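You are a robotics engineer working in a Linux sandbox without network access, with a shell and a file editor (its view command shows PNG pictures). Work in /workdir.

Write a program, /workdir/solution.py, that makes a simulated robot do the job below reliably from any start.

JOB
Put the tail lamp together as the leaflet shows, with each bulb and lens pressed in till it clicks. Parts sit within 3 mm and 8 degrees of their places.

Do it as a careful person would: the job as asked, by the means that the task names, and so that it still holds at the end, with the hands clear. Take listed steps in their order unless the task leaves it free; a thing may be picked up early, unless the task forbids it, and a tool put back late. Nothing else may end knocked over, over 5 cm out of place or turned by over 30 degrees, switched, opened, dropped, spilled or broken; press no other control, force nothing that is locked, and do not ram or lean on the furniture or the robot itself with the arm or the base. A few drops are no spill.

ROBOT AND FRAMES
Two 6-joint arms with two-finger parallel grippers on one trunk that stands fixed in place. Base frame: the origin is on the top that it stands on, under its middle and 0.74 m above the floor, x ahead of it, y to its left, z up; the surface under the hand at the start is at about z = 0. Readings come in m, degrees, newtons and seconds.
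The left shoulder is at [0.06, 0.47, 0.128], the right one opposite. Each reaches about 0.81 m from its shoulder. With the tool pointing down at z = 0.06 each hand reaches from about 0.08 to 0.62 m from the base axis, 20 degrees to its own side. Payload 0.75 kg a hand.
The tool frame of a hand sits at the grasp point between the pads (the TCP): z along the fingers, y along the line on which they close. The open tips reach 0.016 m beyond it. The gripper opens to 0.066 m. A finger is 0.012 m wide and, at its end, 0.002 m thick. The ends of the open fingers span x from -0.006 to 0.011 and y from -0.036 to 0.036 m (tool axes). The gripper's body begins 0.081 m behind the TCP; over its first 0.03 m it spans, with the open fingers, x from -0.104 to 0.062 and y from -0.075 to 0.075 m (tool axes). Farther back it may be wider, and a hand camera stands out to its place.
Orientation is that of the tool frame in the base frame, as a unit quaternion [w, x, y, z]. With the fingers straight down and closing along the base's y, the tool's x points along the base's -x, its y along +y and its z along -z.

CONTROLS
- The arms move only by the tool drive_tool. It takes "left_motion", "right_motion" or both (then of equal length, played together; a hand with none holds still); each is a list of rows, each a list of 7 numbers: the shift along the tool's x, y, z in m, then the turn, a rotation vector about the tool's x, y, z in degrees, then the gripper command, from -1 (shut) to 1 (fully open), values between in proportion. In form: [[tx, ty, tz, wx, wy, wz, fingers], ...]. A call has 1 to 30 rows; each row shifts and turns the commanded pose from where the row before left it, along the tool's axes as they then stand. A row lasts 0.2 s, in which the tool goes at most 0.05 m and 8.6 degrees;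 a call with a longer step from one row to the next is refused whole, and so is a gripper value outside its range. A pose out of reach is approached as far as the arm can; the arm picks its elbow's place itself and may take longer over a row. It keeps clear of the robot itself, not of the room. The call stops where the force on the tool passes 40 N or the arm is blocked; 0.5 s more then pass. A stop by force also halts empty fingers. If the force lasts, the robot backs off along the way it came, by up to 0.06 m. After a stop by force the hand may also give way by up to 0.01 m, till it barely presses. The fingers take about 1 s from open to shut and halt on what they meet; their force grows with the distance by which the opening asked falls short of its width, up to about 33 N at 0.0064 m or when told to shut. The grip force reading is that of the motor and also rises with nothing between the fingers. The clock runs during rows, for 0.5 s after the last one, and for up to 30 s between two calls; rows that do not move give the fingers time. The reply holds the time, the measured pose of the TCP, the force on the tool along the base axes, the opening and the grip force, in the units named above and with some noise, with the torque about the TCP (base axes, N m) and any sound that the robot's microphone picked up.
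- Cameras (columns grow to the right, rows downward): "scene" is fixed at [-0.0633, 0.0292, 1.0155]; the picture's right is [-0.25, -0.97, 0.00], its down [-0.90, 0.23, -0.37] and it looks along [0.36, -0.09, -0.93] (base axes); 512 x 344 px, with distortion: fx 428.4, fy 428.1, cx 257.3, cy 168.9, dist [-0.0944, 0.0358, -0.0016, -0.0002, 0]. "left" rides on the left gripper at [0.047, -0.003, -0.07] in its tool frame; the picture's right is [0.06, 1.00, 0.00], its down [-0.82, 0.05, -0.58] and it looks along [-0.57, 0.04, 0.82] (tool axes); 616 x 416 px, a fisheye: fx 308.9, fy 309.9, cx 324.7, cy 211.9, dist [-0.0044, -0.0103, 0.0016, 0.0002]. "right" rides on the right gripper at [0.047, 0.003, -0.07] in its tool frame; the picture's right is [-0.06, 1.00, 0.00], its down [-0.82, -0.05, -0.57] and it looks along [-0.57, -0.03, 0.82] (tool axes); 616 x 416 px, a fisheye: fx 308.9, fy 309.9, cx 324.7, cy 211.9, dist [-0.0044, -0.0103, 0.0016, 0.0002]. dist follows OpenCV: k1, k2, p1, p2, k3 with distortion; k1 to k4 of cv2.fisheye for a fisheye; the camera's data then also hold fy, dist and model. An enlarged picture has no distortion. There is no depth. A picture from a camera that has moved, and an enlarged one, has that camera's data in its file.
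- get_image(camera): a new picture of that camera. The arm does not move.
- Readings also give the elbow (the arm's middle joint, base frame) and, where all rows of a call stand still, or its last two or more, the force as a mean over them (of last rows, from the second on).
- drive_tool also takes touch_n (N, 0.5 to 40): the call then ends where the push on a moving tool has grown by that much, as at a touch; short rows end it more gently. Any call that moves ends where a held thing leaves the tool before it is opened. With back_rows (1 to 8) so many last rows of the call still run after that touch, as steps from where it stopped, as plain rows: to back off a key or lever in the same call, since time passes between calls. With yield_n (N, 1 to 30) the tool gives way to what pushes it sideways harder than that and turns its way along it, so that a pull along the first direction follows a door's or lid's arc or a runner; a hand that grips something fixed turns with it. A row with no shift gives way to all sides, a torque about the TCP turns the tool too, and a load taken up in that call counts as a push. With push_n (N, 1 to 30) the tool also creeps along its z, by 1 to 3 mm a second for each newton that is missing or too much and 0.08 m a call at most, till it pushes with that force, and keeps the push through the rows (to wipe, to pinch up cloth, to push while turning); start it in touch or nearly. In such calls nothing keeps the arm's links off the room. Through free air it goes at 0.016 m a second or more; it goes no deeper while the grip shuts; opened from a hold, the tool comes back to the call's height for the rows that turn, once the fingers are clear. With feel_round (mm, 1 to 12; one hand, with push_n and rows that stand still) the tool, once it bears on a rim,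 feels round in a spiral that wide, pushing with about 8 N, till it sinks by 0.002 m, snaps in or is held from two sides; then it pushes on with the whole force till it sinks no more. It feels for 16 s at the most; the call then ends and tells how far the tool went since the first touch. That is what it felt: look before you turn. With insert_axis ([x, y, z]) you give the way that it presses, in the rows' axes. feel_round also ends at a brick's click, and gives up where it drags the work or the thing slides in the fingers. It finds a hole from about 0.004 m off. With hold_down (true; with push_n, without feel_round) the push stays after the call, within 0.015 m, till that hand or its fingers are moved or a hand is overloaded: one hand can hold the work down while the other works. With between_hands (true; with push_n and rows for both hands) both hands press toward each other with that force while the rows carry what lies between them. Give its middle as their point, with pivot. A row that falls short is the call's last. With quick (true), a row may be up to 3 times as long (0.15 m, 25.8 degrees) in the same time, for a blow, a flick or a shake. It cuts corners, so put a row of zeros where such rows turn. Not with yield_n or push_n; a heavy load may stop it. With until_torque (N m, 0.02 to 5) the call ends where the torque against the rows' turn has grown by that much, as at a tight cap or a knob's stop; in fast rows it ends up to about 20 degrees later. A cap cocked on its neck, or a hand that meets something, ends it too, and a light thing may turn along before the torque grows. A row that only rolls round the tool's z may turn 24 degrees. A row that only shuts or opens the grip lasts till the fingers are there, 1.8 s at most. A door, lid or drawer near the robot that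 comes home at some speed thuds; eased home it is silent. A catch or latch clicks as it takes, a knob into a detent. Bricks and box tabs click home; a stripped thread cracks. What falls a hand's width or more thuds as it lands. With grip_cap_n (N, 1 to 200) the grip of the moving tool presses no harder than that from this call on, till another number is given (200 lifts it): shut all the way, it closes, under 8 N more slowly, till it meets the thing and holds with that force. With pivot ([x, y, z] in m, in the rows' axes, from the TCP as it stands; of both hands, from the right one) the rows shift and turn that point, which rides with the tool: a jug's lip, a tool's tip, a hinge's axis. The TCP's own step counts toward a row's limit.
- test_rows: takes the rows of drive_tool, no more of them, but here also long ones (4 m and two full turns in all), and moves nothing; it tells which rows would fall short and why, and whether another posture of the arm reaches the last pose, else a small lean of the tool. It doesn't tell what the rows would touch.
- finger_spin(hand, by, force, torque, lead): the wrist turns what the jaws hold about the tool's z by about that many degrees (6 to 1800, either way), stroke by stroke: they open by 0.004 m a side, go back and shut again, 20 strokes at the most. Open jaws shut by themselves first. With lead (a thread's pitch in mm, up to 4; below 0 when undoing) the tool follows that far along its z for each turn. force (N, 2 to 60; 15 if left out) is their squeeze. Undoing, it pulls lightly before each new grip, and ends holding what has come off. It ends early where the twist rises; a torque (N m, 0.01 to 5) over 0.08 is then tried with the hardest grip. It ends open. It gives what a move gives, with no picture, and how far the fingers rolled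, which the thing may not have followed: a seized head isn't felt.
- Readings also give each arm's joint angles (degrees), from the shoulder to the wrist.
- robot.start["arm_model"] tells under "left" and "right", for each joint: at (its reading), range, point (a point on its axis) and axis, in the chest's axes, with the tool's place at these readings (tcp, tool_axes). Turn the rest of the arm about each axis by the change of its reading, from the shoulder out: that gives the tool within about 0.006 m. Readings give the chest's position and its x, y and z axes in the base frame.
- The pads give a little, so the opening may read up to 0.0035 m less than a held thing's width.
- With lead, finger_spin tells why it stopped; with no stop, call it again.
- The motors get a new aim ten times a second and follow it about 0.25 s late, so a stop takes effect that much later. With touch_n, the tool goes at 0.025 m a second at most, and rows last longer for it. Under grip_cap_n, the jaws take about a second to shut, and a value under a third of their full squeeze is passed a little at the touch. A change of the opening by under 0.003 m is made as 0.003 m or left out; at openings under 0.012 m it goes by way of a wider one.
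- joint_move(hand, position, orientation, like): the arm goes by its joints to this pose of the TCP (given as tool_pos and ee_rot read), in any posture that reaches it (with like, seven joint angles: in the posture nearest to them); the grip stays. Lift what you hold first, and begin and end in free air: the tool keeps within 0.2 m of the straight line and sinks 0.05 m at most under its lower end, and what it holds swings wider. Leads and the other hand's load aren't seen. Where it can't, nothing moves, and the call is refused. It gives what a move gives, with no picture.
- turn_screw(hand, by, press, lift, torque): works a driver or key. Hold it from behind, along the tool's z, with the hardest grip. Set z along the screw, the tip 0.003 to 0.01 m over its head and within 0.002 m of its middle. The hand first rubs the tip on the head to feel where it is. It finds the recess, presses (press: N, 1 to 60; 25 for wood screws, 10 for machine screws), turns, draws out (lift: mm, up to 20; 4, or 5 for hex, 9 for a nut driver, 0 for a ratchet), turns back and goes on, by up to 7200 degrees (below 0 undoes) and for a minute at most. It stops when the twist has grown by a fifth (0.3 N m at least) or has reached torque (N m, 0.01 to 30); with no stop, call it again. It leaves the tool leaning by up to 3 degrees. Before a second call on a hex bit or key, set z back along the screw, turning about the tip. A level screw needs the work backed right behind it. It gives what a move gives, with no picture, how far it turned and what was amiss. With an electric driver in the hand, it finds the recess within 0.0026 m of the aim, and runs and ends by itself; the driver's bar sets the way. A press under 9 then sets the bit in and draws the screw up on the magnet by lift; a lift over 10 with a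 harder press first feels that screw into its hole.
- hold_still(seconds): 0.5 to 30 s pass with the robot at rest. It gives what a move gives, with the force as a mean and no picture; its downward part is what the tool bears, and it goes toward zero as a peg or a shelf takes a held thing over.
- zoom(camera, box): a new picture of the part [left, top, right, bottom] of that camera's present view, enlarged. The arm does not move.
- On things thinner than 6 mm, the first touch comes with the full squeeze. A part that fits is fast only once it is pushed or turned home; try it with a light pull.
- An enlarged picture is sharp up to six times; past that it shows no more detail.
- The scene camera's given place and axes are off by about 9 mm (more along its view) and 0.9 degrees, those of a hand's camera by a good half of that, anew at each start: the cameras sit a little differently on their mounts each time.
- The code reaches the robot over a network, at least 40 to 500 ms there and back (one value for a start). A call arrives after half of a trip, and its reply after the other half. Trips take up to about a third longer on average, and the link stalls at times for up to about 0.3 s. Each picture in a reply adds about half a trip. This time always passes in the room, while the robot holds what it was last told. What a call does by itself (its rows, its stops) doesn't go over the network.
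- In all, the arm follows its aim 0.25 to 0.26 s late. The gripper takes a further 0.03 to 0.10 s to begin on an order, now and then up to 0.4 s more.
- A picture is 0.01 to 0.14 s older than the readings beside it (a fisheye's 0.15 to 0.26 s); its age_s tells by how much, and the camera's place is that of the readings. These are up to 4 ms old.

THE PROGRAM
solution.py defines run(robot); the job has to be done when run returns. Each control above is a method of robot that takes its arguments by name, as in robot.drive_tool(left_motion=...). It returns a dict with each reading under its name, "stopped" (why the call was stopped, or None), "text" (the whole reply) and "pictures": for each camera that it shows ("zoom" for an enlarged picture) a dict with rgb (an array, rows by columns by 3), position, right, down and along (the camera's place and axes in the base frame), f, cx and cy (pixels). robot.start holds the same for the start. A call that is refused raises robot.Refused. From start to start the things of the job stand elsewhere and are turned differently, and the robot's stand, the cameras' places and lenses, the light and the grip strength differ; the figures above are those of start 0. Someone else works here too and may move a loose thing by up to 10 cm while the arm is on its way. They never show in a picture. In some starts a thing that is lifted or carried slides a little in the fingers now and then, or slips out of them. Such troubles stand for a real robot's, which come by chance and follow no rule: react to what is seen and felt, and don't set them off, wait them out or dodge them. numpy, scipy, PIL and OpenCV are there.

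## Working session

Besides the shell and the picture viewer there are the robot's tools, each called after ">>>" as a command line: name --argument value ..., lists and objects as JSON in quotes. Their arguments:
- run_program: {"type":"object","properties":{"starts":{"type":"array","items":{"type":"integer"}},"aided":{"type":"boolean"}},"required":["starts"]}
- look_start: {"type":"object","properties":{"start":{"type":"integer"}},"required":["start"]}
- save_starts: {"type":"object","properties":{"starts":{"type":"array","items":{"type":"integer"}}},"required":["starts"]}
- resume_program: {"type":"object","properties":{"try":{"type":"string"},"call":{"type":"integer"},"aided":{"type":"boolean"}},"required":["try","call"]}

Start 0 reads:
time_s: 0.0
left_tool_pos: [0.3398, 0.0977, 0.2544]
left_ee_rot: [-0.007, 0.003, 1.0, 0.009]
left_force: [0.9, -0.7, 0.1]
left_wrist_torque: [0.01, -0.01, -0.02]
left_finger_gap: 0.066
left_finger_force: 0.1
left_joint angles: [53.1, 25.1, 0.0, 49.5, 0.0, 106.7, 52.7]
left_elbow: [0.169, 0.3251, 0.3741]
right_tool_pos: [0.309, -0.1713, 0.2907]
right_ee_rot: [-0.005, -0.002, 1.0, -0.008]
right_force: [-0.4, 1.5, -0.7]
right_wrist_torque: [0.0, 0.0, 0.0]
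right_finger_gap: 0.066
right_finger_force: 0.0
right_joint angles: [50.2, 8.2, 0.0, 67.5, 0.0, 105.4, 49.9]
right_elbow: [0.1249, -0.3921, 0.4162]
chest position: [-0.0, 0.0001, 0.1281]
chest axes: [[1.0, 0.0, 0.0], [0.0, 1.0, 0.0], [0.0, 0.0, 1.0]]
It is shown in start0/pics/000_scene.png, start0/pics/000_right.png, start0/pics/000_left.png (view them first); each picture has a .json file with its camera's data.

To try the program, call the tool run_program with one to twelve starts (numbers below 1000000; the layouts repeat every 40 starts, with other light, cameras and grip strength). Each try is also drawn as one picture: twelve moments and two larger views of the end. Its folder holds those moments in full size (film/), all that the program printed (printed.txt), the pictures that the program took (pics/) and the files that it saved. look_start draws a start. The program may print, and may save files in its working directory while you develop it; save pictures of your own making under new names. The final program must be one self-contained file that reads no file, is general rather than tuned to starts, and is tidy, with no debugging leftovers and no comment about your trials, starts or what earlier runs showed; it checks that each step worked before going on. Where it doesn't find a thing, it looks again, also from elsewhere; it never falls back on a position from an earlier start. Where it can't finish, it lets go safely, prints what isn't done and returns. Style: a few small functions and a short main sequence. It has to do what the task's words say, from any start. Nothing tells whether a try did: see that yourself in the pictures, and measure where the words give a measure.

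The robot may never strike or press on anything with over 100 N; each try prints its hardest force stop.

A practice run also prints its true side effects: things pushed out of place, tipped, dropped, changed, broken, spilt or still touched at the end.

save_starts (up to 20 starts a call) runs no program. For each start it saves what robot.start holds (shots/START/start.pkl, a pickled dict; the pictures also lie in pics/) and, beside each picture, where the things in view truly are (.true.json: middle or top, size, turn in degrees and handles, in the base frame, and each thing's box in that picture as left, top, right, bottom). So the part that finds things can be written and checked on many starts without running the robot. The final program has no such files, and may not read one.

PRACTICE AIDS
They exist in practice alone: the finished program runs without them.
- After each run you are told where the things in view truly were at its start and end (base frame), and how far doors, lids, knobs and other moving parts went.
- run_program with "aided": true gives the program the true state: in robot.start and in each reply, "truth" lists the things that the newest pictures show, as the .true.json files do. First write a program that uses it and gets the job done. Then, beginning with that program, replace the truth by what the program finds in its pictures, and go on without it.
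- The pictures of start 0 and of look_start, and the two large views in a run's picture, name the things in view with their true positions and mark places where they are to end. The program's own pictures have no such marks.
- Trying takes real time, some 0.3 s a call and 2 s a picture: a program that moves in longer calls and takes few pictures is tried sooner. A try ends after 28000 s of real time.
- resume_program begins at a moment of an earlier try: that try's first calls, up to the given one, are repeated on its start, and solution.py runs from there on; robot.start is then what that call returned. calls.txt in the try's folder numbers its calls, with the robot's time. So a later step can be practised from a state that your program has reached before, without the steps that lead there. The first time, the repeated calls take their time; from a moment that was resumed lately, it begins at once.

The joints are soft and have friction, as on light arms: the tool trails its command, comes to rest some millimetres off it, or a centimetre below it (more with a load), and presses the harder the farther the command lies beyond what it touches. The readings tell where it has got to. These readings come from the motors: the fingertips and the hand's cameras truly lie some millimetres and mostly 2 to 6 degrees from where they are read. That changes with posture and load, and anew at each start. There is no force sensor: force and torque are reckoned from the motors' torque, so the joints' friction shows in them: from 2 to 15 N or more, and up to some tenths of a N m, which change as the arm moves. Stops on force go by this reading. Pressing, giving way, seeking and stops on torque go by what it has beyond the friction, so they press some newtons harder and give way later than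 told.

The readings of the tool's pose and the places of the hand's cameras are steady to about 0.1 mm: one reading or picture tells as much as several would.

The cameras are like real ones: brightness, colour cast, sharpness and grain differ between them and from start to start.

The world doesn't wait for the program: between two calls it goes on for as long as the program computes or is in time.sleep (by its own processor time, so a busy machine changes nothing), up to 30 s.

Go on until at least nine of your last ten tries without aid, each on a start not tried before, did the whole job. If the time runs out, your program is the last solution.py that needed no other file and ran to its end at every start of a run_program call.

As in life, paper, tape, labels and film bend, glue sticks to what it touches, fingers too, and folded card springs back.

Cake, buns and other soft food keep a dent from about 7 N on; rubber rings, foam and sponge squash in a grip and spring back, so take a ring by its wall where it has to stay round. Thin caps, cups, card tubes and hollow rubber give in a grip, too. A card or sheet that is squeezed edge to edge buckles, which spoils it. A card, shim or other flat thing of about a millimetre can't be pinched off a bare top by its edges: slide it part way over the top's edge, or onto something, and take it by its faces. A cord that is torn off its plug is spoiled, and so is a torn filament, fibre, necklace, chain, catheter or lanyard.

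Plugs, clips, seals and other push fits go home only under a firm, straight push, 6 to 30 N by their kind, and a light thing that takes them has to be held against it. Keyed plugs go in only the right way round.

```bash
cd /workdir; ls -laR . | head -50; cat start0/pics/*.json; nproc; free -g; python3 -V
```

```text
.:
total 16
drwxr-xr-x  4 agent agent 4096 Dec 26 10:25 .
drwxr-xr-x 22 root  root  4096 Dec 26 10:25 ..
drwxr-xr-x  2 agent agent 4096 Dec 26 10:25 pics
drwxr-xr-x  3 agent agent 4096 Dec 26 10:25 start0

./pics:
total 8
drwxr-xr-x 2 agent agent 4096 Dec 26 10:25 .
drwxr-xr-x 4 agent agent 4096 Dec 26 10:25 ..

./start0:
total 12
drwxr-xr-x 3 agent agent 4096 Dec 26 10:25 .
drwxr-xr-x 4 agent agent 4096 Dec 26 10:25 ..
drwxr-xr-x 2 agent agent 4096 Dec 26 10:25 pics

./start0/pics:
total 868
drwxr-xr-x 2 agent agent   4096 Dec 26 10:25 .
drwxr-xr-x 3 agent agent   4096 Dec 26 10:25 ..
-rw-r--r-- 1 agent agent    275 Jan  1  1970 000_left.json
-rw-r--r-- 1 agent agent 303320 Jan  1  1970 000_left.png
-rw-r--r-- 1 agent agent    275 Jan  1  1970 000_right.json
-rw-r--r-- 1 agent agent 286126 Jan  1  1970 000_right.png
-rw-r--r-- 1 agent agent    279 Jan  1  1970 000_scene.json
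-rw-r--r-- 1 agent agent 273942 Jan  1  1970 000_scene.png
{"position": [0.2945, 0.0938, 0.3248], "right": [-0.0551, 0.9983, 0.0195], "down": [0.8252, 0.0346, 0.5638], "along": [0.5621, 0.0472, -0.8257], "f": 308.9, "cx": 324.7, "cy": 211.9, "fy": 309.9, "dist": [-0.0044, -0.0103, 0.0016, 0.0002], "model": "fisheye", "age_s": 0.235}{"position": [0.2633, -0.168, 0.3609], "right": [0.056, 0.9983, -0.0152], "down": [0.8243, -0.0376, 0.5649], "along": [0.5634, -0.0442, -0.825], "f": 308.9, "cx": 324.7, "cy": 211.9, "fy": 309.9, "dist": [-0.0044, -0.0103, 0.0016, 0.0002], "model": "fisheye", "age_s": 0.237}{"position": [-0.0633, 0.0292, 1.0155], "right": [-0.2528, -0.9675, 0.0], "down": [-0.898, 0.2346, -0.3723], "along": [0.3602, -0.0941, -0.9281], "f": 428.4, "cx": 257.3, "cy": 168.9, "fy": 428.1, "dist": [-0.0944, 0.0358, -0.0016, -0.0002, 0], "model": "radial", "age_s": 0.101}2
               total        used        free      shared  buff/cache   available
Mem:               3           0           3           0           0           3
Swap:              0           0           0
Python 3.13.15
```

View /workdir/start0/pics/000_scene.png

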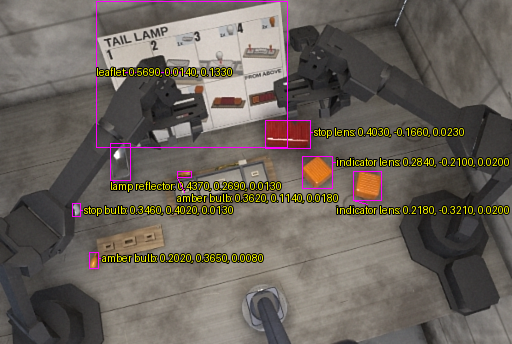

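View /workdir/start0/pics/000_right.png

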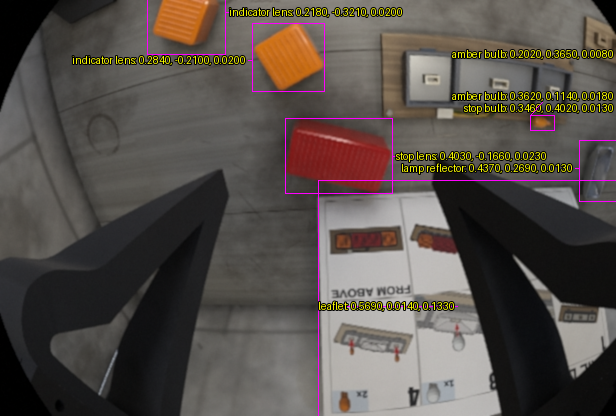

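View /workdir/start0/pics/000_left.png

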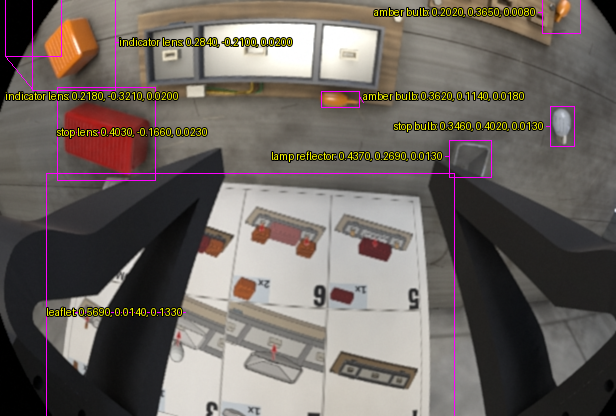

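>>> save_starts --starts '[0,1,2,3,4,5,6,7,8,9,10,11,12,13,14,15,16,17,18,19]'

```text
shots/0: start.pkl, pics/000_scene.true.json, pics/000_right.true.json, pics/000_left.true.json
shots/1: start.pkl, pics/000_scene.true.json, pics/000_right.true.json, pics/000_left.true.json
shots/2: start.pkl, pics/000_scene.true.json, pics/000_right.true.json, pics/000_left.true.json
shots/3: start.pkl, pics/000_scene.true.json, pics/000_right.true.json, pics/000_left.true.json
shots/4: start.pkl, pics/000_scene.true.json, pics/000_right.true.json, pics/000_left.true.json
shots/5: start.pkl, pics/000_scene.true.json, pics/000_right.true.json, pics/000_left.true.json
shots/6: start.pkl, pics/000_scene.true.json, pics/000_right.true.json, pics/000_left.true.json
shots/7: start.pkl, pics/000_scene.true.json, pics/000_right.true.json, pics/000_left.true.json
shots/8: start.pkl, pics/000_scene.true.json, pics/000_right.true.json, pics/000_left.true.json
shots/9: start.pkl, pics/000_scene.true.json, pics/000_right.true.json, pics/000_left.true.json
shots/10: start.pkl, pics/000_scene.true.json, pics/000_right.true.json, pics/000_left.true.json
shots/11: start.pkl, pics/000_scene.true.json, pics/000_right.true.json, pics/000_left.true.json
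shots/12: start.pkl, pics/000_scene.true.json, pics/000_right.true.json, pics/000_left.true.json
shots/13: start.pkl, pics/000_scene.true.json, pics/000_right.true.json, pics/000_left.true.json
shots/14: start.pkl, pics/000_scene.true.json, pics/000_right.true.json, pics/000_left.true.json
shots/15: start.pkl, pics/000_scene.true.json, pics/000_right.true.json, pics/000_left.true.json
shots/16: start.pkl, pics/000_scene.true.json, pics/000_right.true.json, pics/000_left.true.json
shots/17: start.pkl, pics/000_scene.true.json, pics/000_right.true.json, pics/000_left.true.json
shots/18: start.pkl, pics/000_scene.true.json, pics/000_right.true.json, pics/000_left.true.json
shots/19: start.pkl, pics/000_scene.true.json, pics/000_right.true.json, pics/000_left.true.json
```

>>> look_start --start 1

```text
time_s: 0.0
left_tool_pos: [0.3451, 0.2358, 0.2191]
left_ee_rot: [-0.009, 0.002, 1.0, 0.006]
left_force: [0.6, 0.4, 1.4]
left_wrist_torque: [-0.01, -0.04, -0.03]
left_finger_gap: 0.0659
left_finger_force: 0.0
left_joint angles: [39.4, 2.6, 0.0, 88.6, 0.1, 90.1, 39.1]
left_elbow: [0.1171, 0.4239, 0.4252]
right_tool_pos: [0.3475, -0.0572, 0.2167]
right_ee_rot: [-0.007, -0.004, 1.0, -0.01]
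right_force: [0.7, 0.6, -0.2]
right_wrist_torque: [0.0, -0.01, 0.03]
right_finger_gap: 0.0659
right_finger_force: 0.0
right_joint angles: [55.2, 33.9, 0.0, 42.1, 0.1, 105.4, 54.7]
right_elbow: [0.184, -0.292, 0.344]
chest position: [-0.0, -0.0001, 0.128]
chest axes: [[1.0, -0.0002, 0.0], [0.0002, 1.0, 0.0], [0.0, 0.0, 1.0]]
pictures: runs/002_start1/pics/000_scene.png, runs/002_start1/pics/000_right.png, runs/002_start1/pics/000_left.png
```

```bash
cd /workdir; ls shots/0 shots/0/pics; for f in shots/0/pics/*scene.true.json shots/1/pics/*scene.true.json; do cat $f; echo; done; python3 -c "
import pickle
d=pickle.load(open('shots/0/start.pkl','rb'))
for k,v in d.items():
    if k=='pictures':
        for c,p in v.items(): print(c,{a:(b if a!='rgb' else b.shape) for a,b in p.items()})
    else: print(k,v)
"; pip list 2>/dev/null
```

```text
shots/0:
pics
start.pkl

shots/0/pics:
000_left.json
000_left.png
000_left.true.json
000_right.json
000_right.png
000_right.true.json
000_scene.json
000_scene.png
000_scene.true.json
{"time_s": 0.0, "things": [{"name": "lamp reflector", "centre": [0.437, 0.269, 0.013], "size": [0.096, 0.043, 0.026], "yaw": -179.0, "tilt": 0, "foot_top_z": [0.0, 0.026], "box": [110, 143, 130, 180]}, {"name": "stop bulb", "centre": [0.346, 0.402, 0.013], "size": [0.026, 0.026, 0.046], "yaw": 33.0, "tilt": 90, "foot_top_z": [0.0, 0.026], "box": [72, 203, 80, 216]}, {"name": "amber bulb", "centre": [0.362, 0.114, 0.018], "size": [0.015, 0.015, 0.038], "yaw": 89.0, "tilt": 90, "foot_top_z": [0.01, 0.025], "box": [177, 171, 191, 177]}, {"name": "amber bulb", "centre": [0.202, 0.365, 0.008], "size": [0.015, 0.015, 0.038], "yaw": -26.0, "tilt": 90, "foot_top_z": [0.0, 0.015], "box": [89, 252, 98, 268]}, {"name": "stop lens", "centre": [0.403, -0.166, 0.023],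 "size": [0.114, 0.058, 0.046], "yaw": 73.0, "tilt": 0, "foot_top_z": [0.0, 0.046], "box": [265, 120, 310, 148]}, {"name": "indicator lens", "centre": [0.284, -0.21, 0.02], "size": [0.056, 0.058, 0.039], "yaw": 115.0, "tilt": 0, "foot_top_z": [0.0, 0.039], "box": [302, 156, 332, 188]}, {"name": "indicator lens", "centre": [0.218, -0.321, 0.02], "size": [0.056, 0.058, 0.039], "yaw": 151.0, "tilt": 0, "foot_top_z": [0.0, 0.039], "box": [353, 171, 381, 200]}, {"name": "leaflet", "centre": [0.569, 0.014, 0.133], "size": [0.42, 0.193, 0.265], "yaw": -91.0, "tilt": 0, "foot_top_z": [0.0, 0.265], "box": [96, 1, 287, 147]}]}
{"time_s": 0.0, "things": [{"name": "lamp reflector", "centre": [0.384, 0.334, 0.013], "size": [0.096, 0.043, 0.026], "yaw": -135.0, "tilt": 0, "foot_top_z": [0.0, 0.026], "box": [95, 131, 130, 161]}, {"name": "stop bulb", "centre": [0.071, 0.261, 0.013], "size": [0.026, 0.026, 0.046], "yaw": 142.0, "tilt": 90, "foot_top_z": [0.0, 0.026], "box": [147, 252, 163, 269]}, {"name": "amber bulb", "centre": [0.389, 0.236, 0.008], "size": [0.015, 0.015, 0.038], "yaw": 72.0, "tilt": 90, "foot_top_z": [0.0, 0.015], "box": [143, 137, 157, 143]}, {"name": "amber bulb", "centre": [0.158, 0.066, 0.008], "size": [0.015, 0.015, 0.038], "yaw": 4.0, "tilt": 90, "foot_top_z": [0.0, 0.015], "box": [225, 205, 232, 219]}, {"name": "stop lens", "centre": [0.199, -0.352, 0.023], "size": [0.114, 0.058, 0.046], "yaw": -149.0, "tilt": 0, "foot_top_z": [0.0, 0.046], "box": [362, 142, 411, 189]}, {"name": "indicator lens", "centre": [0.472, -0.3, 0.02], "size": [0.056, 0.058, 0.039], "yaw": 79.0, "tilt": 0, "foot_top_z": [0.0, 0.039], "box": [331, 64, 352, 79]}, {"name": "indicator lens", "centre": [0.108, 0.0, 0.02], "size": [0.056, 0.058, 0.039], "yaw": 34.0, "tilt": 0, "foot_top_z":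 [0.0, 0.039], "box": [242, 210, 273, 242]}, {"name": "leaflet", "centre": [0.544, 0.023, 0.133], "size": [0.42, 0.193, 0.265], "yaw": -95.0, "tilt": 0, "foot_top_z": [0.0, 0.265], "box": [116, -10, 302, 114]}]}
stopped None
text time_s: 0.0
left_tool_pos: [0.3398, 0.0977, 0.2544]
left_ee_rot: [-0.007, 0.003, 1.0, 0.009]
left_force: [0.9, -0.7, 0.1]
left_wrist_torque: [0.01, -0.01, -0.02]
left_finger_gap: 0.066
left_finger_force: 0.1
left_joint angles: [53.1, 25.1, 0.0, 49.5, 0.0, 106.7, 52.7]
left_elbow: [0.169, 0.3251, 0.3741]
right_tool_pos: [0.309, -0.1713, 0.2907]
right_ee_rot: [-0.005, -0.002, 1.0, -0.008]
right_force: [-0.4, 1.5, -0.7]
right_wrist_torque: [0.0, 0.0, 0.0]
right_finger_gap: 0.066
right_finger_force: 0.0
right_joint angles: [50.2, 8.2, 0.0, 67.5, 0.0, 105.4, 49.9]
right_elbow: [0.1249, -0.3921, 0.4162]
chest position: [-0.0, 0.0001, 0.1281]
chest axes: [[1.0, 0.0, 0.0], [0.0, 1.0, 0.0], [0.0, 0.0, 1.0]]
time_s 0.0
left_tool_pos [0.3398, 0.0977, 0.2544]
left_ee_rot [-0.007, 0.003, 1.0, 0.009]
left_force [0.9, -0.7, 0.1]
left_wrist_torque [0.01, -0.01, -0.02]
left_finger_gap 0.066
left_finger_force 0.1
left_joint angles [53.1, 25.1, 0.0, 49.5, 0.0, 106.7, 52.7]
left_elbow [0.169, 0.3251, 0.3741]
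right_tool_pos [0.309, -0.1713, 0.2907]
right_ee_rot [-0.005, -0.002, 1.0, -0.008]
right_force [-0.4, 1.5, -0.7]
right_wrist_torque [0.0, 0.0, 0.0]
right_finger_gap 0.066
right_finger_force 0.0
right_joint angles [50.2, 8.2, 0.0, 67.5, 0.0, 105.4, 49.9]
right_elbow [0.1249, -0.3921, 0.4162]
chest position [-0.0, 0.0001, 0.1281]
chest axes [[1.0, 0.0, 0.0], [0.0, 1.0, 0.0], [0.0, 0.0, 1.0]]
scene {'position': array([-0.0633,  0.0292,  1.0155]), 'right': array([-0.2528, -0.9675,  0.    ]), 'down': array([-0.898 ,  0.2346, -0.3723]), 'along': array([ 0.3602, -0.0941, -0.9281]), 'f': 428.4, 'cx': 257.3, 'cy': 168.9, 'fy': 428.1, 'dist': array([-0.0944,  0.0358, -0.0016, -0.0002,  0.    ]), 'model': 'radial', 'age_s': 0.101, 'rgb': (344, 512, 3)}
right {'position': array([ 0.2633, -0.168 ,  0.3609]), 'right': array([ 0.056 ,  0.9983, -0.0152]), 'down': array([ 0.8243, -0.0376,  0.5649]), 'along': array([ 0.5634, -0.0442, -0.825 ]), 'f': 308.9, 'cx': 324.7, 'cy': 211.9, 'fy': 309.9, 'dist': array([-0.0044, -0.0103,  0.0016,  0.0002]), 'model': 'fisheye', 'age_s': 0.237, 'rgb': (416, 616, 3)}
left {'position': array([0.2945, 0.0938, 0.3248]), 'right': array([-0.0551,  0.9983,  0.0195]), 'down': array([0.8252, 0.0346, 0.5638]), 'along': array([ 0.5621,  0.0472, -0.8257]), 'f': 308.9, 'cx': 324.7, 'cy': 211.9, 'fy': 309.9, 'dist': array([-0.0044, -0.0103,  0.0016,  0.0002]), 'model': 'fisheye', 'age_s': 0.235, 'rgb': (416, 616, 3)}
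arm_model {'left': {'at': [53.06, 25.12, 0.0, 49.45, 0.01, 106.73, 52.75], 'range': [[-175.0, 175.0], [-104.0, 70.0], [0.0, 0.0], [2.0, 178.0], [-175.0, 175.0], [-105.0, 126.0], [-175.0, 175.0]], 'point': [[0.06, 0.47, -0.048], [0.06, 0.47, 0.0], [0.06, 0.47, 0.0], [0.1689, 0.3251, 0.2464], [0.2848, 0.171, 0.2996], [0.3427, 0.0939, 0.3262], [0.3413, 0.0958, 0.2214]], 'axis': [[0.0, 0.0, -1.0], [0.7993, 0.6009, 0.0], [0.0, 0.0, 0.0], [0.7993, 0.6009, 0.0], [-0.5793, 0.7705, -0.266], [0.7993, 0.6009, -0.0001], [0.0138, -0.0182, 0.9997]], 'slides': [False, False, False, False, False, False, False], 'tcp': [0.34, 0.0976, 0.1265], 'tool_axes': [[-0.9999, 0.0046, 0.0131], [0.0049, 0.9998, 0.0181], [-0.013, 0.0182, -0.9998]]}, 'right': {'at': [50.21, 8.22, 0.0, 67.5, -0.04, 105.39, 49.95], 'range': [[-175.0, 175.0], [-104.0, 70.0], [0.0, 0.0], [2.0, 178.0], [-175.0, 175.0], [-105.0, 126.0], [-175.0, 175.0]], 'point': [[0.06, -0.47, -0.048], [0.06, -0.47, 0.0], [0.06, -0.47, 0.0], [0.1252, -0.3918, 0.2884], [0.2492, -0.2428, 0.3378], [0.3112, -0.1684, 0.3625], [0.31, -0.17, 0.2577]], 'axis': [[0.0, 0.0, 1.0], [-0.7684, 0.64, 0.0], [0.0, 0.0, 0.0], [-0.7684, 0.64, 0.0], [0.6202, 0.7446, 0.2467], [-0.7683, 0.6401, -0.0007], [-0.0118, -0.0152, -0.9998]], 'slides': [False, False, False, False, False, False, False], 'tcp': [0.3089, -0.1714, 0.1628], 'tool_axes': [[-0.9999, -0.0035, 0.011], [-0.0037, 0.9999, -0.0152], [-0.011, -0.0152, -0.9998]]}}
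```

>>> save_starts --starts '[20,21,22,23,24,25,26,27,28,29,30,31,32,33,34,35,36,37,38,39]'

```text
shots/20: start.pkl, pics/000_scene.true.json, pics/000_right.true.json, pics/000_left.true.json
shots/21: start.pkl, pics/000_scene.true.json, pics/000_right.true.json, pics/000_left.true.json
shots/22: start.pkl, pics/000_scene.true.json, pics/000_right.true.json, pics/000_left.true.json
shots/23: start.pkl, pics/000_scene.true.json, pics/000_right.true.json, pics/000_left.true.json
shots/24: start.pkl, pics/000_scene.true.json, pics/000_right.true.json, pics/000_left.true.json
shots/25: start.pkl, pics/000_scene.true.json, pics/000_right.true.json, pics/000_left.true.json
shots/26: start.pkl, pics/000_scene.true.json, pics/000_right.true.json, pics/000_left.true.json
shots/27: start.pkl, pics/000_scene.true.json, pics/000_right.true.json, pics/000_left.true.json
shots/28: start.pkl, pics/000_scene.true.json, pics/000_right.true.json, pics/000_left.true.json
shots/29: start.pkl, pics/000_scene.true.json, pics/000_right.true.json, pics/000_left.true.json
shots/30: start.pkl, pics/000_scene.true.json, pics/000_right.true.json, pics/000_left.true.json
shots/31: start.pkl, pics/000_scene.true.json, pics/000_right.true.json, pics/000_left.true.json
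shots/32: start.pkl, pics/000_scene.true.json, pics/000_right.true.json, pics/000_left.true.json
shots/33: start.pkl, pics/000_scene.true.json, pics/000_right.true.json, pics/000_left.true.json
shots/34: start.pkl, pics/000_scene.true.json, pics/000_right.true.json, pics/000_left.true.json
shots/35: start.pkl, pics/000_scene.true.json, pics/000_right.true.json, pics/000_left.true.json
shots/36: start.pkl, pics/000_scene.true.json, pics/000_right.true.json, pics/000_left.true.json
shots/37: start.pkl, pics/000_scene.true.json, pics/000_right.true.json, pics/000_left.true.json
shots/38: start.pkl, pics/000_scene.true.json, pics/000_right.true.json, pics/000_left.true.json
shots/39: start.pkl, pics/000_scene.true.json, pics/000_right.true.json, pics/000_left.true.json
```

```bash
cd /workdir; mkdir -p v; python3 -c "
import cv2,numpy as np
for k in range(5):
    ims=[cv2.imread(f'shots/{i}/pics/000_scene.png') for i in range(k*9,min(40,k*9+9))]
    while len(ims)<9: ims.append(np.zeros_like(ims[0]))
    cv2.imwrite(f'v/sc{k}.png',np.vstack([np.hstack(ims[r*3:r*3+3]) for r in range(3)]))
"; python3 -c "import cv2,scipy,numpy;print(cv2.__version__,scipy.__version__,numpy.__version__)"; python3 -c "import matplotlib"; python3 -c "import torch"; python3 -c "import sklearn"; which gcc g++ cc
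```

```text
4.12.0 1.16.1 2.3.5Traceback (most recent call last):
  File "<string>", line 1, in <module>
    import matplotlib
ModuleNotFoundError: No module named 'matplotlib'
Traceback (most recent call last):
  File "<string>", line 1, in <module>
    import torch
ModuleNotFoundError: No module named 'torch'
Traceback (most recent call last):
  File "<string>", line 1, in <module>
    import sklearn
ModuleNotFoundError: No module named 'sklearn'
which: no gcc in (/usr/local/sbin:/usr/local/bin:/usr/sbin:/usr/bin:/sbin:/bin)
which: no g++ in (/usr/local/sbin:/usr/local/bin:/usr/sbin:/usr/bin:/sbin:/bin)
which: no cc in (/usr/local/sbin:/usr/local/bin:/usr/sbin:/usr/bin:/sbin:/bin)
```

View /workdir/v/sc0.png

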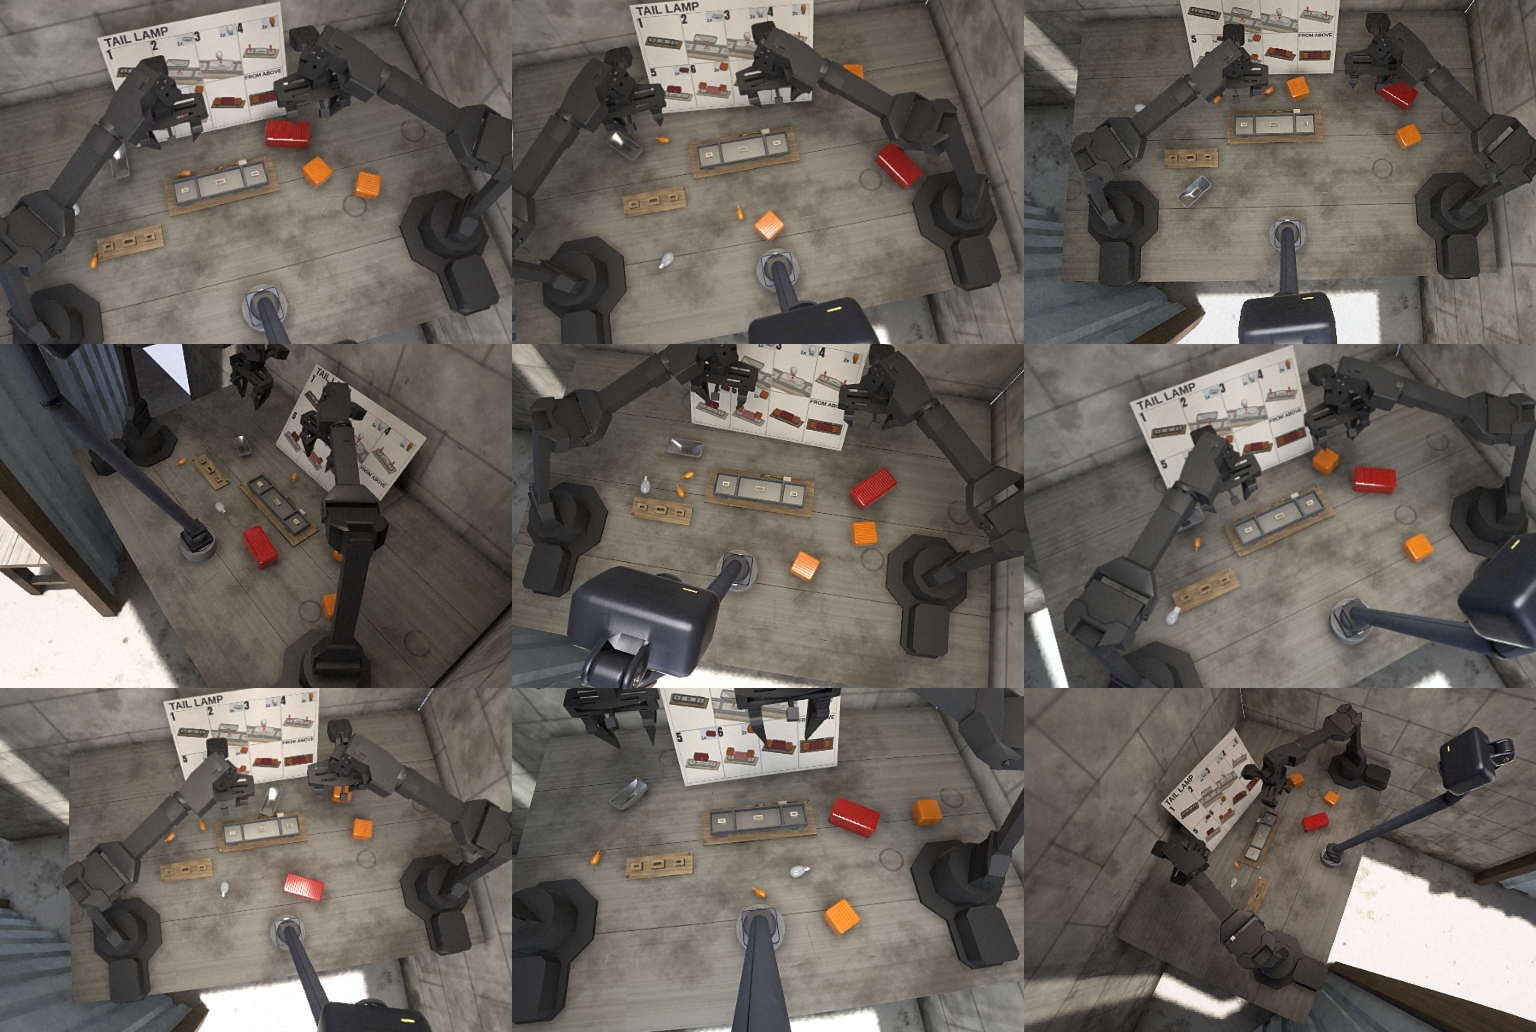

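```bash
cd /workdir; python3 -c "
import json
for i in range(40):
    seen={}
    for c in ['scene','left','right']:
        for t in json.load(open(f'shots/{i}/pics/000_{c}.true.json'))['things']:
            seen[(t['name'],tuple(t['centre']))]=t
    print(i,' | '.join(f\"{''.join(w[0] for w in t['name'].split())} {t['centre'][0]:.2f},{t['centre'][1]:.2f},{t['centre'][2]*1000:.0f} y{t['yaw']:.0f} t{t['tilt']}\" for t in seen.values()))
"; python3 -c "
import json
s=set()
for i in range(40):
    for t in json.load(open(f'/workdir/shots/{i}/pics/000_scene.true.json'))['things']:
        s.add((t['name'],tuple(t['size'])))
for x in sorted(s):print(x)
"
```

```text
0 lr 0.44,0.27,13 y-179 t0 | sb 0.35,0.40,13 y33 t90 | ab 0.36,0.11,18 y89 t90 | ab 0.20,0.36,8 y-26 t90 | sl 0.40,-0.17,23 y73 t0 | il 0.28,-0.21,20 y115 t0 | il 0.22,-0.32,20 y151 t0 | l 0.57,0.01,133 y-91 t0
1 lr 0.38,0.33,13 y-135 t0 | sb 0.07,0.26,13 y142 t90 | ab 0.39,0.24,8 y72 t90 | ab 0.16,0.07,8 y4 t90 | sl 0.20,-0.35,23 y-149 t0 | il 0.47,-0.30,20 y79 t0 | il 0.11,0.00,20 y34 t0 | l 0.54,0.02,133 y-95 t0
2 lr 0.12,0.26,13 y-47 t0 | sb 0.38,0.43,13 y-87 t90 | ab 0.41,0.20,8 y-39 t90 | ab 0.42,0.05,8 y122 t90 | sl 0.41,-0.33,23 y54 t0 | il 0.43,-0.04,20 y-73 t0 | il 0.27,-0.36,20 y-158 t0 | l 0.58,0.06,133 y-91 t0
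3 lr 0.32,0.25,13 y-108 t0 | sb 0.12,0.07,13 y-80 t90 | ab 0.12,0.32,8 y-167 t90 | ab 0.38,0.04,8 y-137 t90 | sl 0.13,-0.11,23 y82 t0 | il 0.32,-0.26,20 y22 t0 | il 0.18,-0.36,20 y-116 t0 | l 0.53,-0.01,133 y-89 t0
4 lr 0.30,0.20,13 y-91 t0 | sb 0.19,0.28,13 y17 t90 | ab 0.19,0.19,8 y39 t90 | ab 0.23,0.18,8 y125 t90 | sl 0.26,-0.31,23 y133 t0 | il 0.04,-0.16,20 y-20 t0 | il 0.14,-0.30,20 y-167 t0 | l 0.47,-0.01,133 y-93 t0
5 lr 0.42,0.26,13 y90 t0 | sb 0.20,0.37,14 y61 t99 | ab 0.40,0.38,8 y126 t90 | ab 0.35,0.25,8 y154 t90 | sl 0.30,-0.25,23 y-122 t0 | il 0.42,-0.16,20 y-155 t0 | il 0.08,-0.24,20 y-179 t0 | l 0.57,0.05,133 y-90 t0
6 lr 0.40,-0.01,13 y151 t0 | sb 0.15,0.17,13 y176 t90 | ab 0.34,0.32,8 y126 t90 | ab 0.36,0.21,8 y16 t90 | sl 0.12,-0.07,23 y-114 t0 | il 0.27,-0.28,20 y162 t0 | il 0.40,-0.24,20 y160 t0 | l 0.58,0.04,133 y-89 t0
7 lr 0.38,0.31,13 y-46 t0 | sb 0.12,-0.10,13 y-167 t90 | ab 0.21,0.38,8 y-23 t90 | ab 0.09,-0.00,8 y50 t90 | sl 0.24,-0.25,23 y59 t0 | il 0.24,-0.45,20 y87 t0 | il 0.01,-0.17,20 y-63 t0 | l 0.51,-0.04,133 y-87 t0
8 lr 0.24,0.45,13 y158 t0 | sb 0.34,0.26,13 y104 t90 | ab 0.36,0.19,8 y148 t90 | ab 0.49,0.22,8 y-22 t90 | sl 0.12,-0.12,23 y-139 t0 | il 0.09,-0.26,20 y75 t0 | il 0.28,-0.30,20 y142 t0 | l 0.54,-0.05,133 y-102 t0
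9 lr 0.30,0.21,13 y35 t0 | sb 0.37,-0.03,13 y30 t90 | ab 0.20,0.17,15 y-126 t90 | ab 0.21,0.10,18 y68 t90 | sl 0.30,-0.25,23 y-87 t0 | il 0.04,-0.15,20 y-120 t0 | il 0.18,-0.22,20 y86 t0 | l 0.53,-0.02,133 y-90 t0
10 lr 0.37,0.29,13 y-40 t0 | sb 0.07,0.11,13 y152 t90 | ab 0.19,0.06,8 y114 t90 | ab 0.27,0.36,8 y80 t90 | sl 0.34,-0.19,23 y29 t0 | il 0.13,-0.03,20 y-85 t0 | il 0.06,-0.26,20 y-178 t0 | l 0.58,0.11,133 y-92 t0
11 lr 0.44,0.28,13 y154 t0 | sb 0.09,0.22,13 y-45 t90 | ab 0.41,0.01,8 y170 t90 | ab 0.30,0.27,8 y97 t90 | sl 0.37,-0.21,23 y126 t0 | il 0.10,-0.15,20 y1 t0 | il 0.18,-0.27,20 y158 t0 | l 0.57,0.01,133 y-92 t0
12 lr 0.03,0.18,13 y-54 t0 | sb 0.42,0.06,13 y-41 t90 | ab 0.41,-0.11,8 y23 t90 | sl 0.33,-0.30,23 y24 t0 | il 0.13,-0.15,20 y-59 t0 | il 0.30,-0.19,20 y19 t0 | l 0.57,0.03,133 y-90 t0
13 lr 0.31,0.31,13 y107 t0 | sb 0.11,0.27,13 y83 t90 | ab 0.32,0.22,8 y-66 t90 | ab 0.25,0.04,10 y-117 t103 | sl 0.13,-0.05,23 y-138 t0 | il 0.41,0.04,20 y116 t0 | il 0.18,-0.30,20 y-125 t0 | l 0.57,-0.00,133 y-87 t0
14 lr 0.14,0.25,13 y-64 t0 | sb 0.17,0.09,13 y-59 t90 | ab 0.41,0.06,8 y3 t90 | ab 0.31,0.22,8 y-74 t90 | sl 0.30,-0.22,23 y143 t0 | il 0.43,-0.32,20 y-78 t0 | il 0.17,-0.34,20 y-154 t0 | l 0.56,0.10,133 y-95 t0
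15 lr 0.32,0.16,13 y-113 t0 | sb 0.09,-0.01,13 y-50 t90 | ab 0.15,-0.01,8 y108 t90 | ab 0.20,0.38,8 y35 t90 | sl 0.32,-0.14,23 y99 t0 | il 0.19,-0.37,20 y50 t0 | il 0.07,-0.14,20 y-61 t0 | l 0.47,-0.07,133 y-90 t0
16 lr 0.37,0.24,13 y17 t0 | sb 0.41,-0.01,13 y82 t90 | ab 0.33,0.33,8 y-13 t90 | ab 0.12,0.28,8 y-86 t90 | sl 0.41,-0.29,23 y93 t0 | il 0.26,-0.22,20 y83 t0 | il 0.17,-0.31,20 y-108 t0 | l 0.56,0.01,133 y-92 t0
17 lr 0.01,0.13,13 y-21 t0 | sb 0.15,0.05,14 y122 t100 | ab 0.32,0.29,8 y55 t90 | ab 0.16,0.23,11 y-76 t110 | sl 0.31,-0.06,23 y-109 t0 | il 0.10,-0.30,20 y48 t0 | il 0.40,-0.27,20 y-98 t0 | l 0.48,0.00,133 y-91 t0
18 lr 0.06,0.12,13 y-20 t0 | sb 0.33,0.27,13 y-54 t90 | ab 0.39,0.23,8 y-157 t90 | ab 0.23,0.01,8 y46 t90 | sl 0.22,-0.18,23 y30 t0 | il 0.33,-0.36,20 y-135 t0 | il 0.19,-0.31,20 y-56 t0 | l 0.57,0.04,133 y-89 t0
19 lr 0.42,0.26,13 y164 t0 | sb 0.32,0.15,13 y-11 t90 | ab 0.11,0.07,8 y-34 t90 | ab 0.21,0.23,8 y107 t90 | sl 0.27,-0.35,23 y-149 t0 | il 0.14,-0.23,20 y-128 t0 | il 0.26,-0.24,20 y17 t0 | l 0.47,-0.02,133 y-90 t0
20 lr 0.33,0.23,13 y157 t0 | sb 0.40,0.34,13 y-76 t90 | ab 0.35,0.13,18 y101 t90 | ab 0.39,0.07,8 y-47 t90 | sl 0.26,-0.35,23 y-77 t0 | il 0.21,-0.11,20 y72 t0 | il 0.41,-0.03,20 y29 t0 | l 0.57,-0.03,133 y-89 t0
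21 lr 0.01,0.17,13 y106 t0 | sb 0.26,0.42,13 y115 t90 | ab 0.28,0.25,7 y77 t90 | ab 0.23,0.36,15 y50 t90 | sl 0.38,-0.20,23 y-138 t0 | il 0.17,-0.05,20 y-82 t0 | il 0.17,-0.15,20 y-119 t0 | l 0.57,0.02,133 y-89 t0
22 lr 0.30,0.21,13 y-66 t0 | sb 0.29,0.11,13 y-136 t90 | ab 0.20,0.34,8 y-155 t90 | ab 0.31,-0.02,8 y-148 t90 | sl 0.01,-0.20,23 y26 t0 | il 0.29,-0.47,20 y-57 t0 | il 0.17,-0.29,20 y-85 t0 | l 0.47,-0.09,133 y-94 t0
23 lr 0.04,0.12,13 y160 t0 | sb 0.24,0.14,13 y107 t90 | ab 0.10,0.32,8 y-44 t90 | ab 0.18,0.00,7 y79 t90 | sl 0.38,-0.33,23 y37 t0 | il 0.14,-0.11,20 y106 t0 | il 0.21,-0.28,20 y78 t0 | l 0.49,0.03,133 y-91 t0
24 lr 0.42,0.35,13 y70 t0 | sb 0.33,0.23,13 y-16 t90 | ab 0.43,0.08,8 y11 t90 | ab 0.41,0.13,8 y-96 t90 | sl 0.37,-0.29,23 y-143 t0 | il 0.42,-0.04,20 y99 t0 | il 0.05,-0.23,20 y130 t0 | l 0.58,0.03,133 y-90 t0
25 lr 0.40,0.25,13 y43 t0 | sb 0.39,0.15,13 y-172 t90 | ab 0.31,0.35,8 y-136 t90 | ab 0.36,0.39,8 y148 t90 | sl 0.06,-0.24,23 y-90 t0 | il 0.15,-0.10,20 y-6 t0 | il 0.30,-0.21,20 y-127 t0 | l 0.55,-0.07,133 y-90 t0
26 lr 0.32,0.24,13 y9 t0 | sb 0.05,0.11,13 y-67 t90 | ab 0.34,-0.02,8 y89 t90 | ab 0.12,0.14,8 y139 t90 | sl 0.32,-0.33,23 y79 t0 | il 0.23,-0.20,20 y-68 t0 | il 0.07,-0.15,20 y-157 t0 | l 0.48,-0.02,133 y-91 t0
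27 lr 0.19,0.37,13 y-164 t0 | sb -0.06,0.15,13 y116 t90 | ab 0.10,0.05,8 y-27 t90 | ab 0.22,0.30,8 y2 t90 | sl 0.25,-0.24,23 y178 t0 | il 0.27,0.04,20 y-177 t0 | il 0.26,-0.11,20 y-14 t0 | l 0.42,0.03,133 y-90 t0
28 lr 0.33,0.27,13 y-49 t0 | sb 0.14,0.23,13 y-120 t90 | ab 0.43,0.07,8 y20 t90 | ab 0.41,0.20,8 y-71 t90 | sl 0.30,-0.20,23 y85 t0 | il 0.19,-0.33,20 y79 t0 | il 0.11,-0.01,20 y42 t0 | l 0.57,0.06,133 y-88 t0
29 lr 0.30,0.29,13 y-161 t0 | sb 0.10,0.29,13 y-162 t90 | ab 0.06,0.22,8 y168 t90 | ab 0.39,-0.07,8 y-90 t90 | sl 0.32,-0.23,23 y172 t0 | il 0.16,-0.34,20 y-84 t0 | il 0.20,-0.26,20 y91 t0 | l 0.53,-0.03,133 y-90 t0
30 lr 0.32,0.24,13 y-14 t0 | sb 0.05,0.28,13 y-102 t90 | ab 0.16,0.04,8 y130 t90 | ab 0.15,-0.10,8 y-134 t90 | sl 0.29,-0.28,23 y56 t0 | il -0.02,-0.25,20 y173 t0 | il 0.03,-0.12,20 y104 t0 | l 0.50,-0.07,133 y-94 t0
31 lr 0.22,0.18,13 y138 t0 | sb 0.32,0.08,13 y158 t90 | ab 0.33,0.01,8 y50 t90 | ab 0.04,0.30,8 y89 t90 | sl 0.32,-0.10,23 y90 t0 | il 0.02,-0.15,20 y-176 t0 | il 0.31,-0.26,20 y9 t0 | l 0.47,-0.07,133 y-90 t0
32 lr 0.27,0.21,13 y-71 t0 | sb 0.07,0.18,13 y-45 t90 | ab 0.07,0.25,8 y134 t90 | ab 0.36,0.26,8 y-154 t90 | sl 0.46,-0.35,23 y19 t0 | il 0.24,-0.22,20 y48 t0 | il 0.37,-0.15,20 y77 t0 | l 0.52,-0.04,133 y-91 t0
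33 lr 0.36,0.36,13 y176 t0 | sb 0.20,0.04,13 y60 t90 | ab 0.38,0.04,7 y8 t90 | ab 0.34,0.28,8 y-53 t90 | sl 0.43,-0.30,23 y131 t0 | il 0.17,-0.07,20 y-169 t0 | il 0.10,-0.20,20 y-114 t0 | l 0.58,0.14,133 y-90 t0
34 lr 0.35,0.21,13 y51 t0 | sb 0.05,0.28,13 y168 t90 | ab 0.32,0.04,13 y-25 t122 | ab 0.27,0.12,18 y135 t90 | sl 0.28,-0.24,23 y-33 t0 | il 0.37,-0.09,20 y105 t0 | il 0.11,-0.20,20 y-140 t0 | l 0.52,-0.02,133 y-90 t0
35 lr 0.23,0.26,13 y-110 t0 | sb 0.30,0.13,13 y96 t90 | ab 0.07,0.20,7 y170 t90 | ab 0.11,0.30,16 y81 t90 | sl 0.27,-0.33,23 y-163 t0 | il 0.27,-0.23,20 y-85 t0 | il 0.10,-0.28,20 y-123 t0 | l 0.48,-0.09,133 y-88 t0
36 lr 0.31,0.21,13 y-1 t0 | sb 0.17,0.07,13 y-163 t90 | ab 0.12,0.28,8 y147 t90 | ab 0.23,0.40,8 y-36 t90 | sl 0.41,-0.13,23 y-70 t0 | il 0.41,0.02,20 y-7 t0 | il 0.16,-0.07,20 y-35 t0 | l 0.57,0.03,133 y-90 t0
37 lr 0.34,0.35,13 y93 t0 | sb 0.38,0.25,13 y-68 t90 | ab 0.41,0.03,7 y-56 t90 | ab 0.16,0.32,8 y-21 t90 | sl 0.32,-0.31,23 y-134 t0 | il 0.41,-0.14,20 y121 t0 | il 0.15,-0.14,20 y144 t0 | l 0.57,0.08,133 y-92 t0
38 lr 0.35,0.33,13 y176 t0 | sb 0.33,0.20,13 y-58 t90 | ab 0.27,0.26,8 y-123 t90 | ab 0.02,0.27,8 y-80 t90 | sl 0.34,-0.30,23 y74 t0 | il 0.31,-0.16,20 y90 t0 | il 0.16,-0.21,20 y-55 t0 | l 0.48,0.07,133 y-93 t0
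39 lr 0.35,0.22,13 y-31 t0 | sb 0.37,0.10,13 y-138 t90 | ab 0.19,0.15,15 y47 t91 | ab 0.08,0.31,8 y51 t90 | sl 0.34,-0.34,23 y21 t0 | il 0.05,-0.12,20 y89 t0 | il 0.22,-0.27,20 y124 t0 | l 0.52,-0.06,133 y-92 t0
('amber bulb', (0.015, 0.015, 0.038))
('indicator lens', (0.056, 0.058, 0.039))
('lamp reflector', (0.096, 0.043, 0.026))
('leaflet', (0.42, 0.193, 0.265))
('stop bulb', (0.026, 0.026, 0.046))
('stop lens', (0.114, 0.058, 0.046))
```

View /workdir/v/sc1.png

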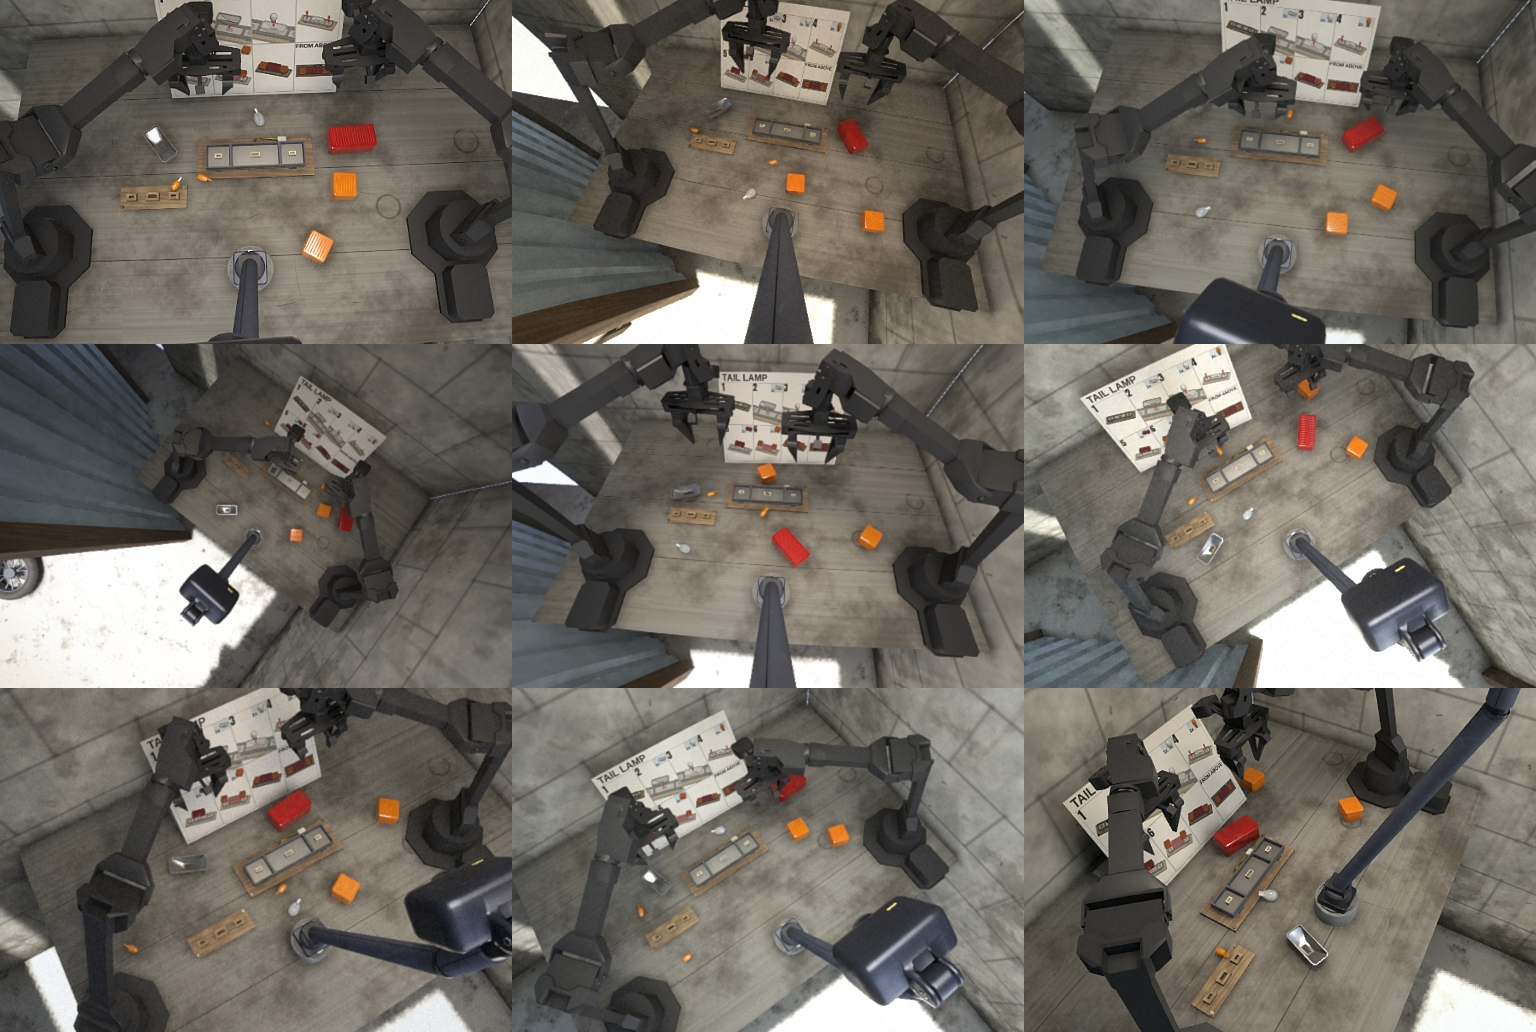

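```bash
cd /workdir; cat > solution.py <<'E'
import numpy as np, pickle, cv2
from scipy.spatial.transform import Rotation as Rot
def R_of(q): return Rot.from_quat([q[1],q[2],q[3],q[0]]).as_matrix()
def q_of(R):
    q=Rot.from_matrix(R).as_quat(); return [q[3],q[0],q[1],q[2]]
DOWN=np.diag([-1.,1,-1])
def Ry(a): return Rot.from_euler('y',a,degrees=True).as_matrix()
def Rz(a): return Rot.from_euler('z',a,degrees=True).as_matrix()
def run(robot):
    print(dir(robot))
    print(robot.start.get('truth'))
    r=robot.joint_move(hand='right',position=[0.25,-0.4,0.3],orientation=q_of(DOWN)); print(r['text'])
    r=robot.joint_move(hand='left',position=[0.28,0.4,0.3],orientation=q_of(DOWN)); print(r['text'])
    r=robot.get_image(camera='scene'); print(r['text'], r.keys())
    r=robot.joint_move(hand='left',position=[0.33,0.02,0.26],orientation=q_of(Ry(-10)@DOWN)); print(r['text'])
    r=robot.get_image(camera='left')
    for x in (110,210,310,410):
        for y in (130,260):
            r=robot.zoom(camera='left',box=[x,y,x+130,y+140])
    print(r['text'],{k:(v if k!='rgb' else v.shape) for k,v in r['pictures']['zoom'].items()})
    r=robot.drive_tool(left_motion=[[0,0,0,0,0,0,1]]); print(r['text'],r['pictures'].keys())
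    r=robot.joint_move(hand='left',position=[0.33,0.02,0.13],orientation=q_of(Ry(25)@DOWN)); print(r['text'])
    r=robot.get_image(camera='left')
    r=robot.zoom(camera='left',box=[120,20,520,300])
E
```

```text
(no output)
```

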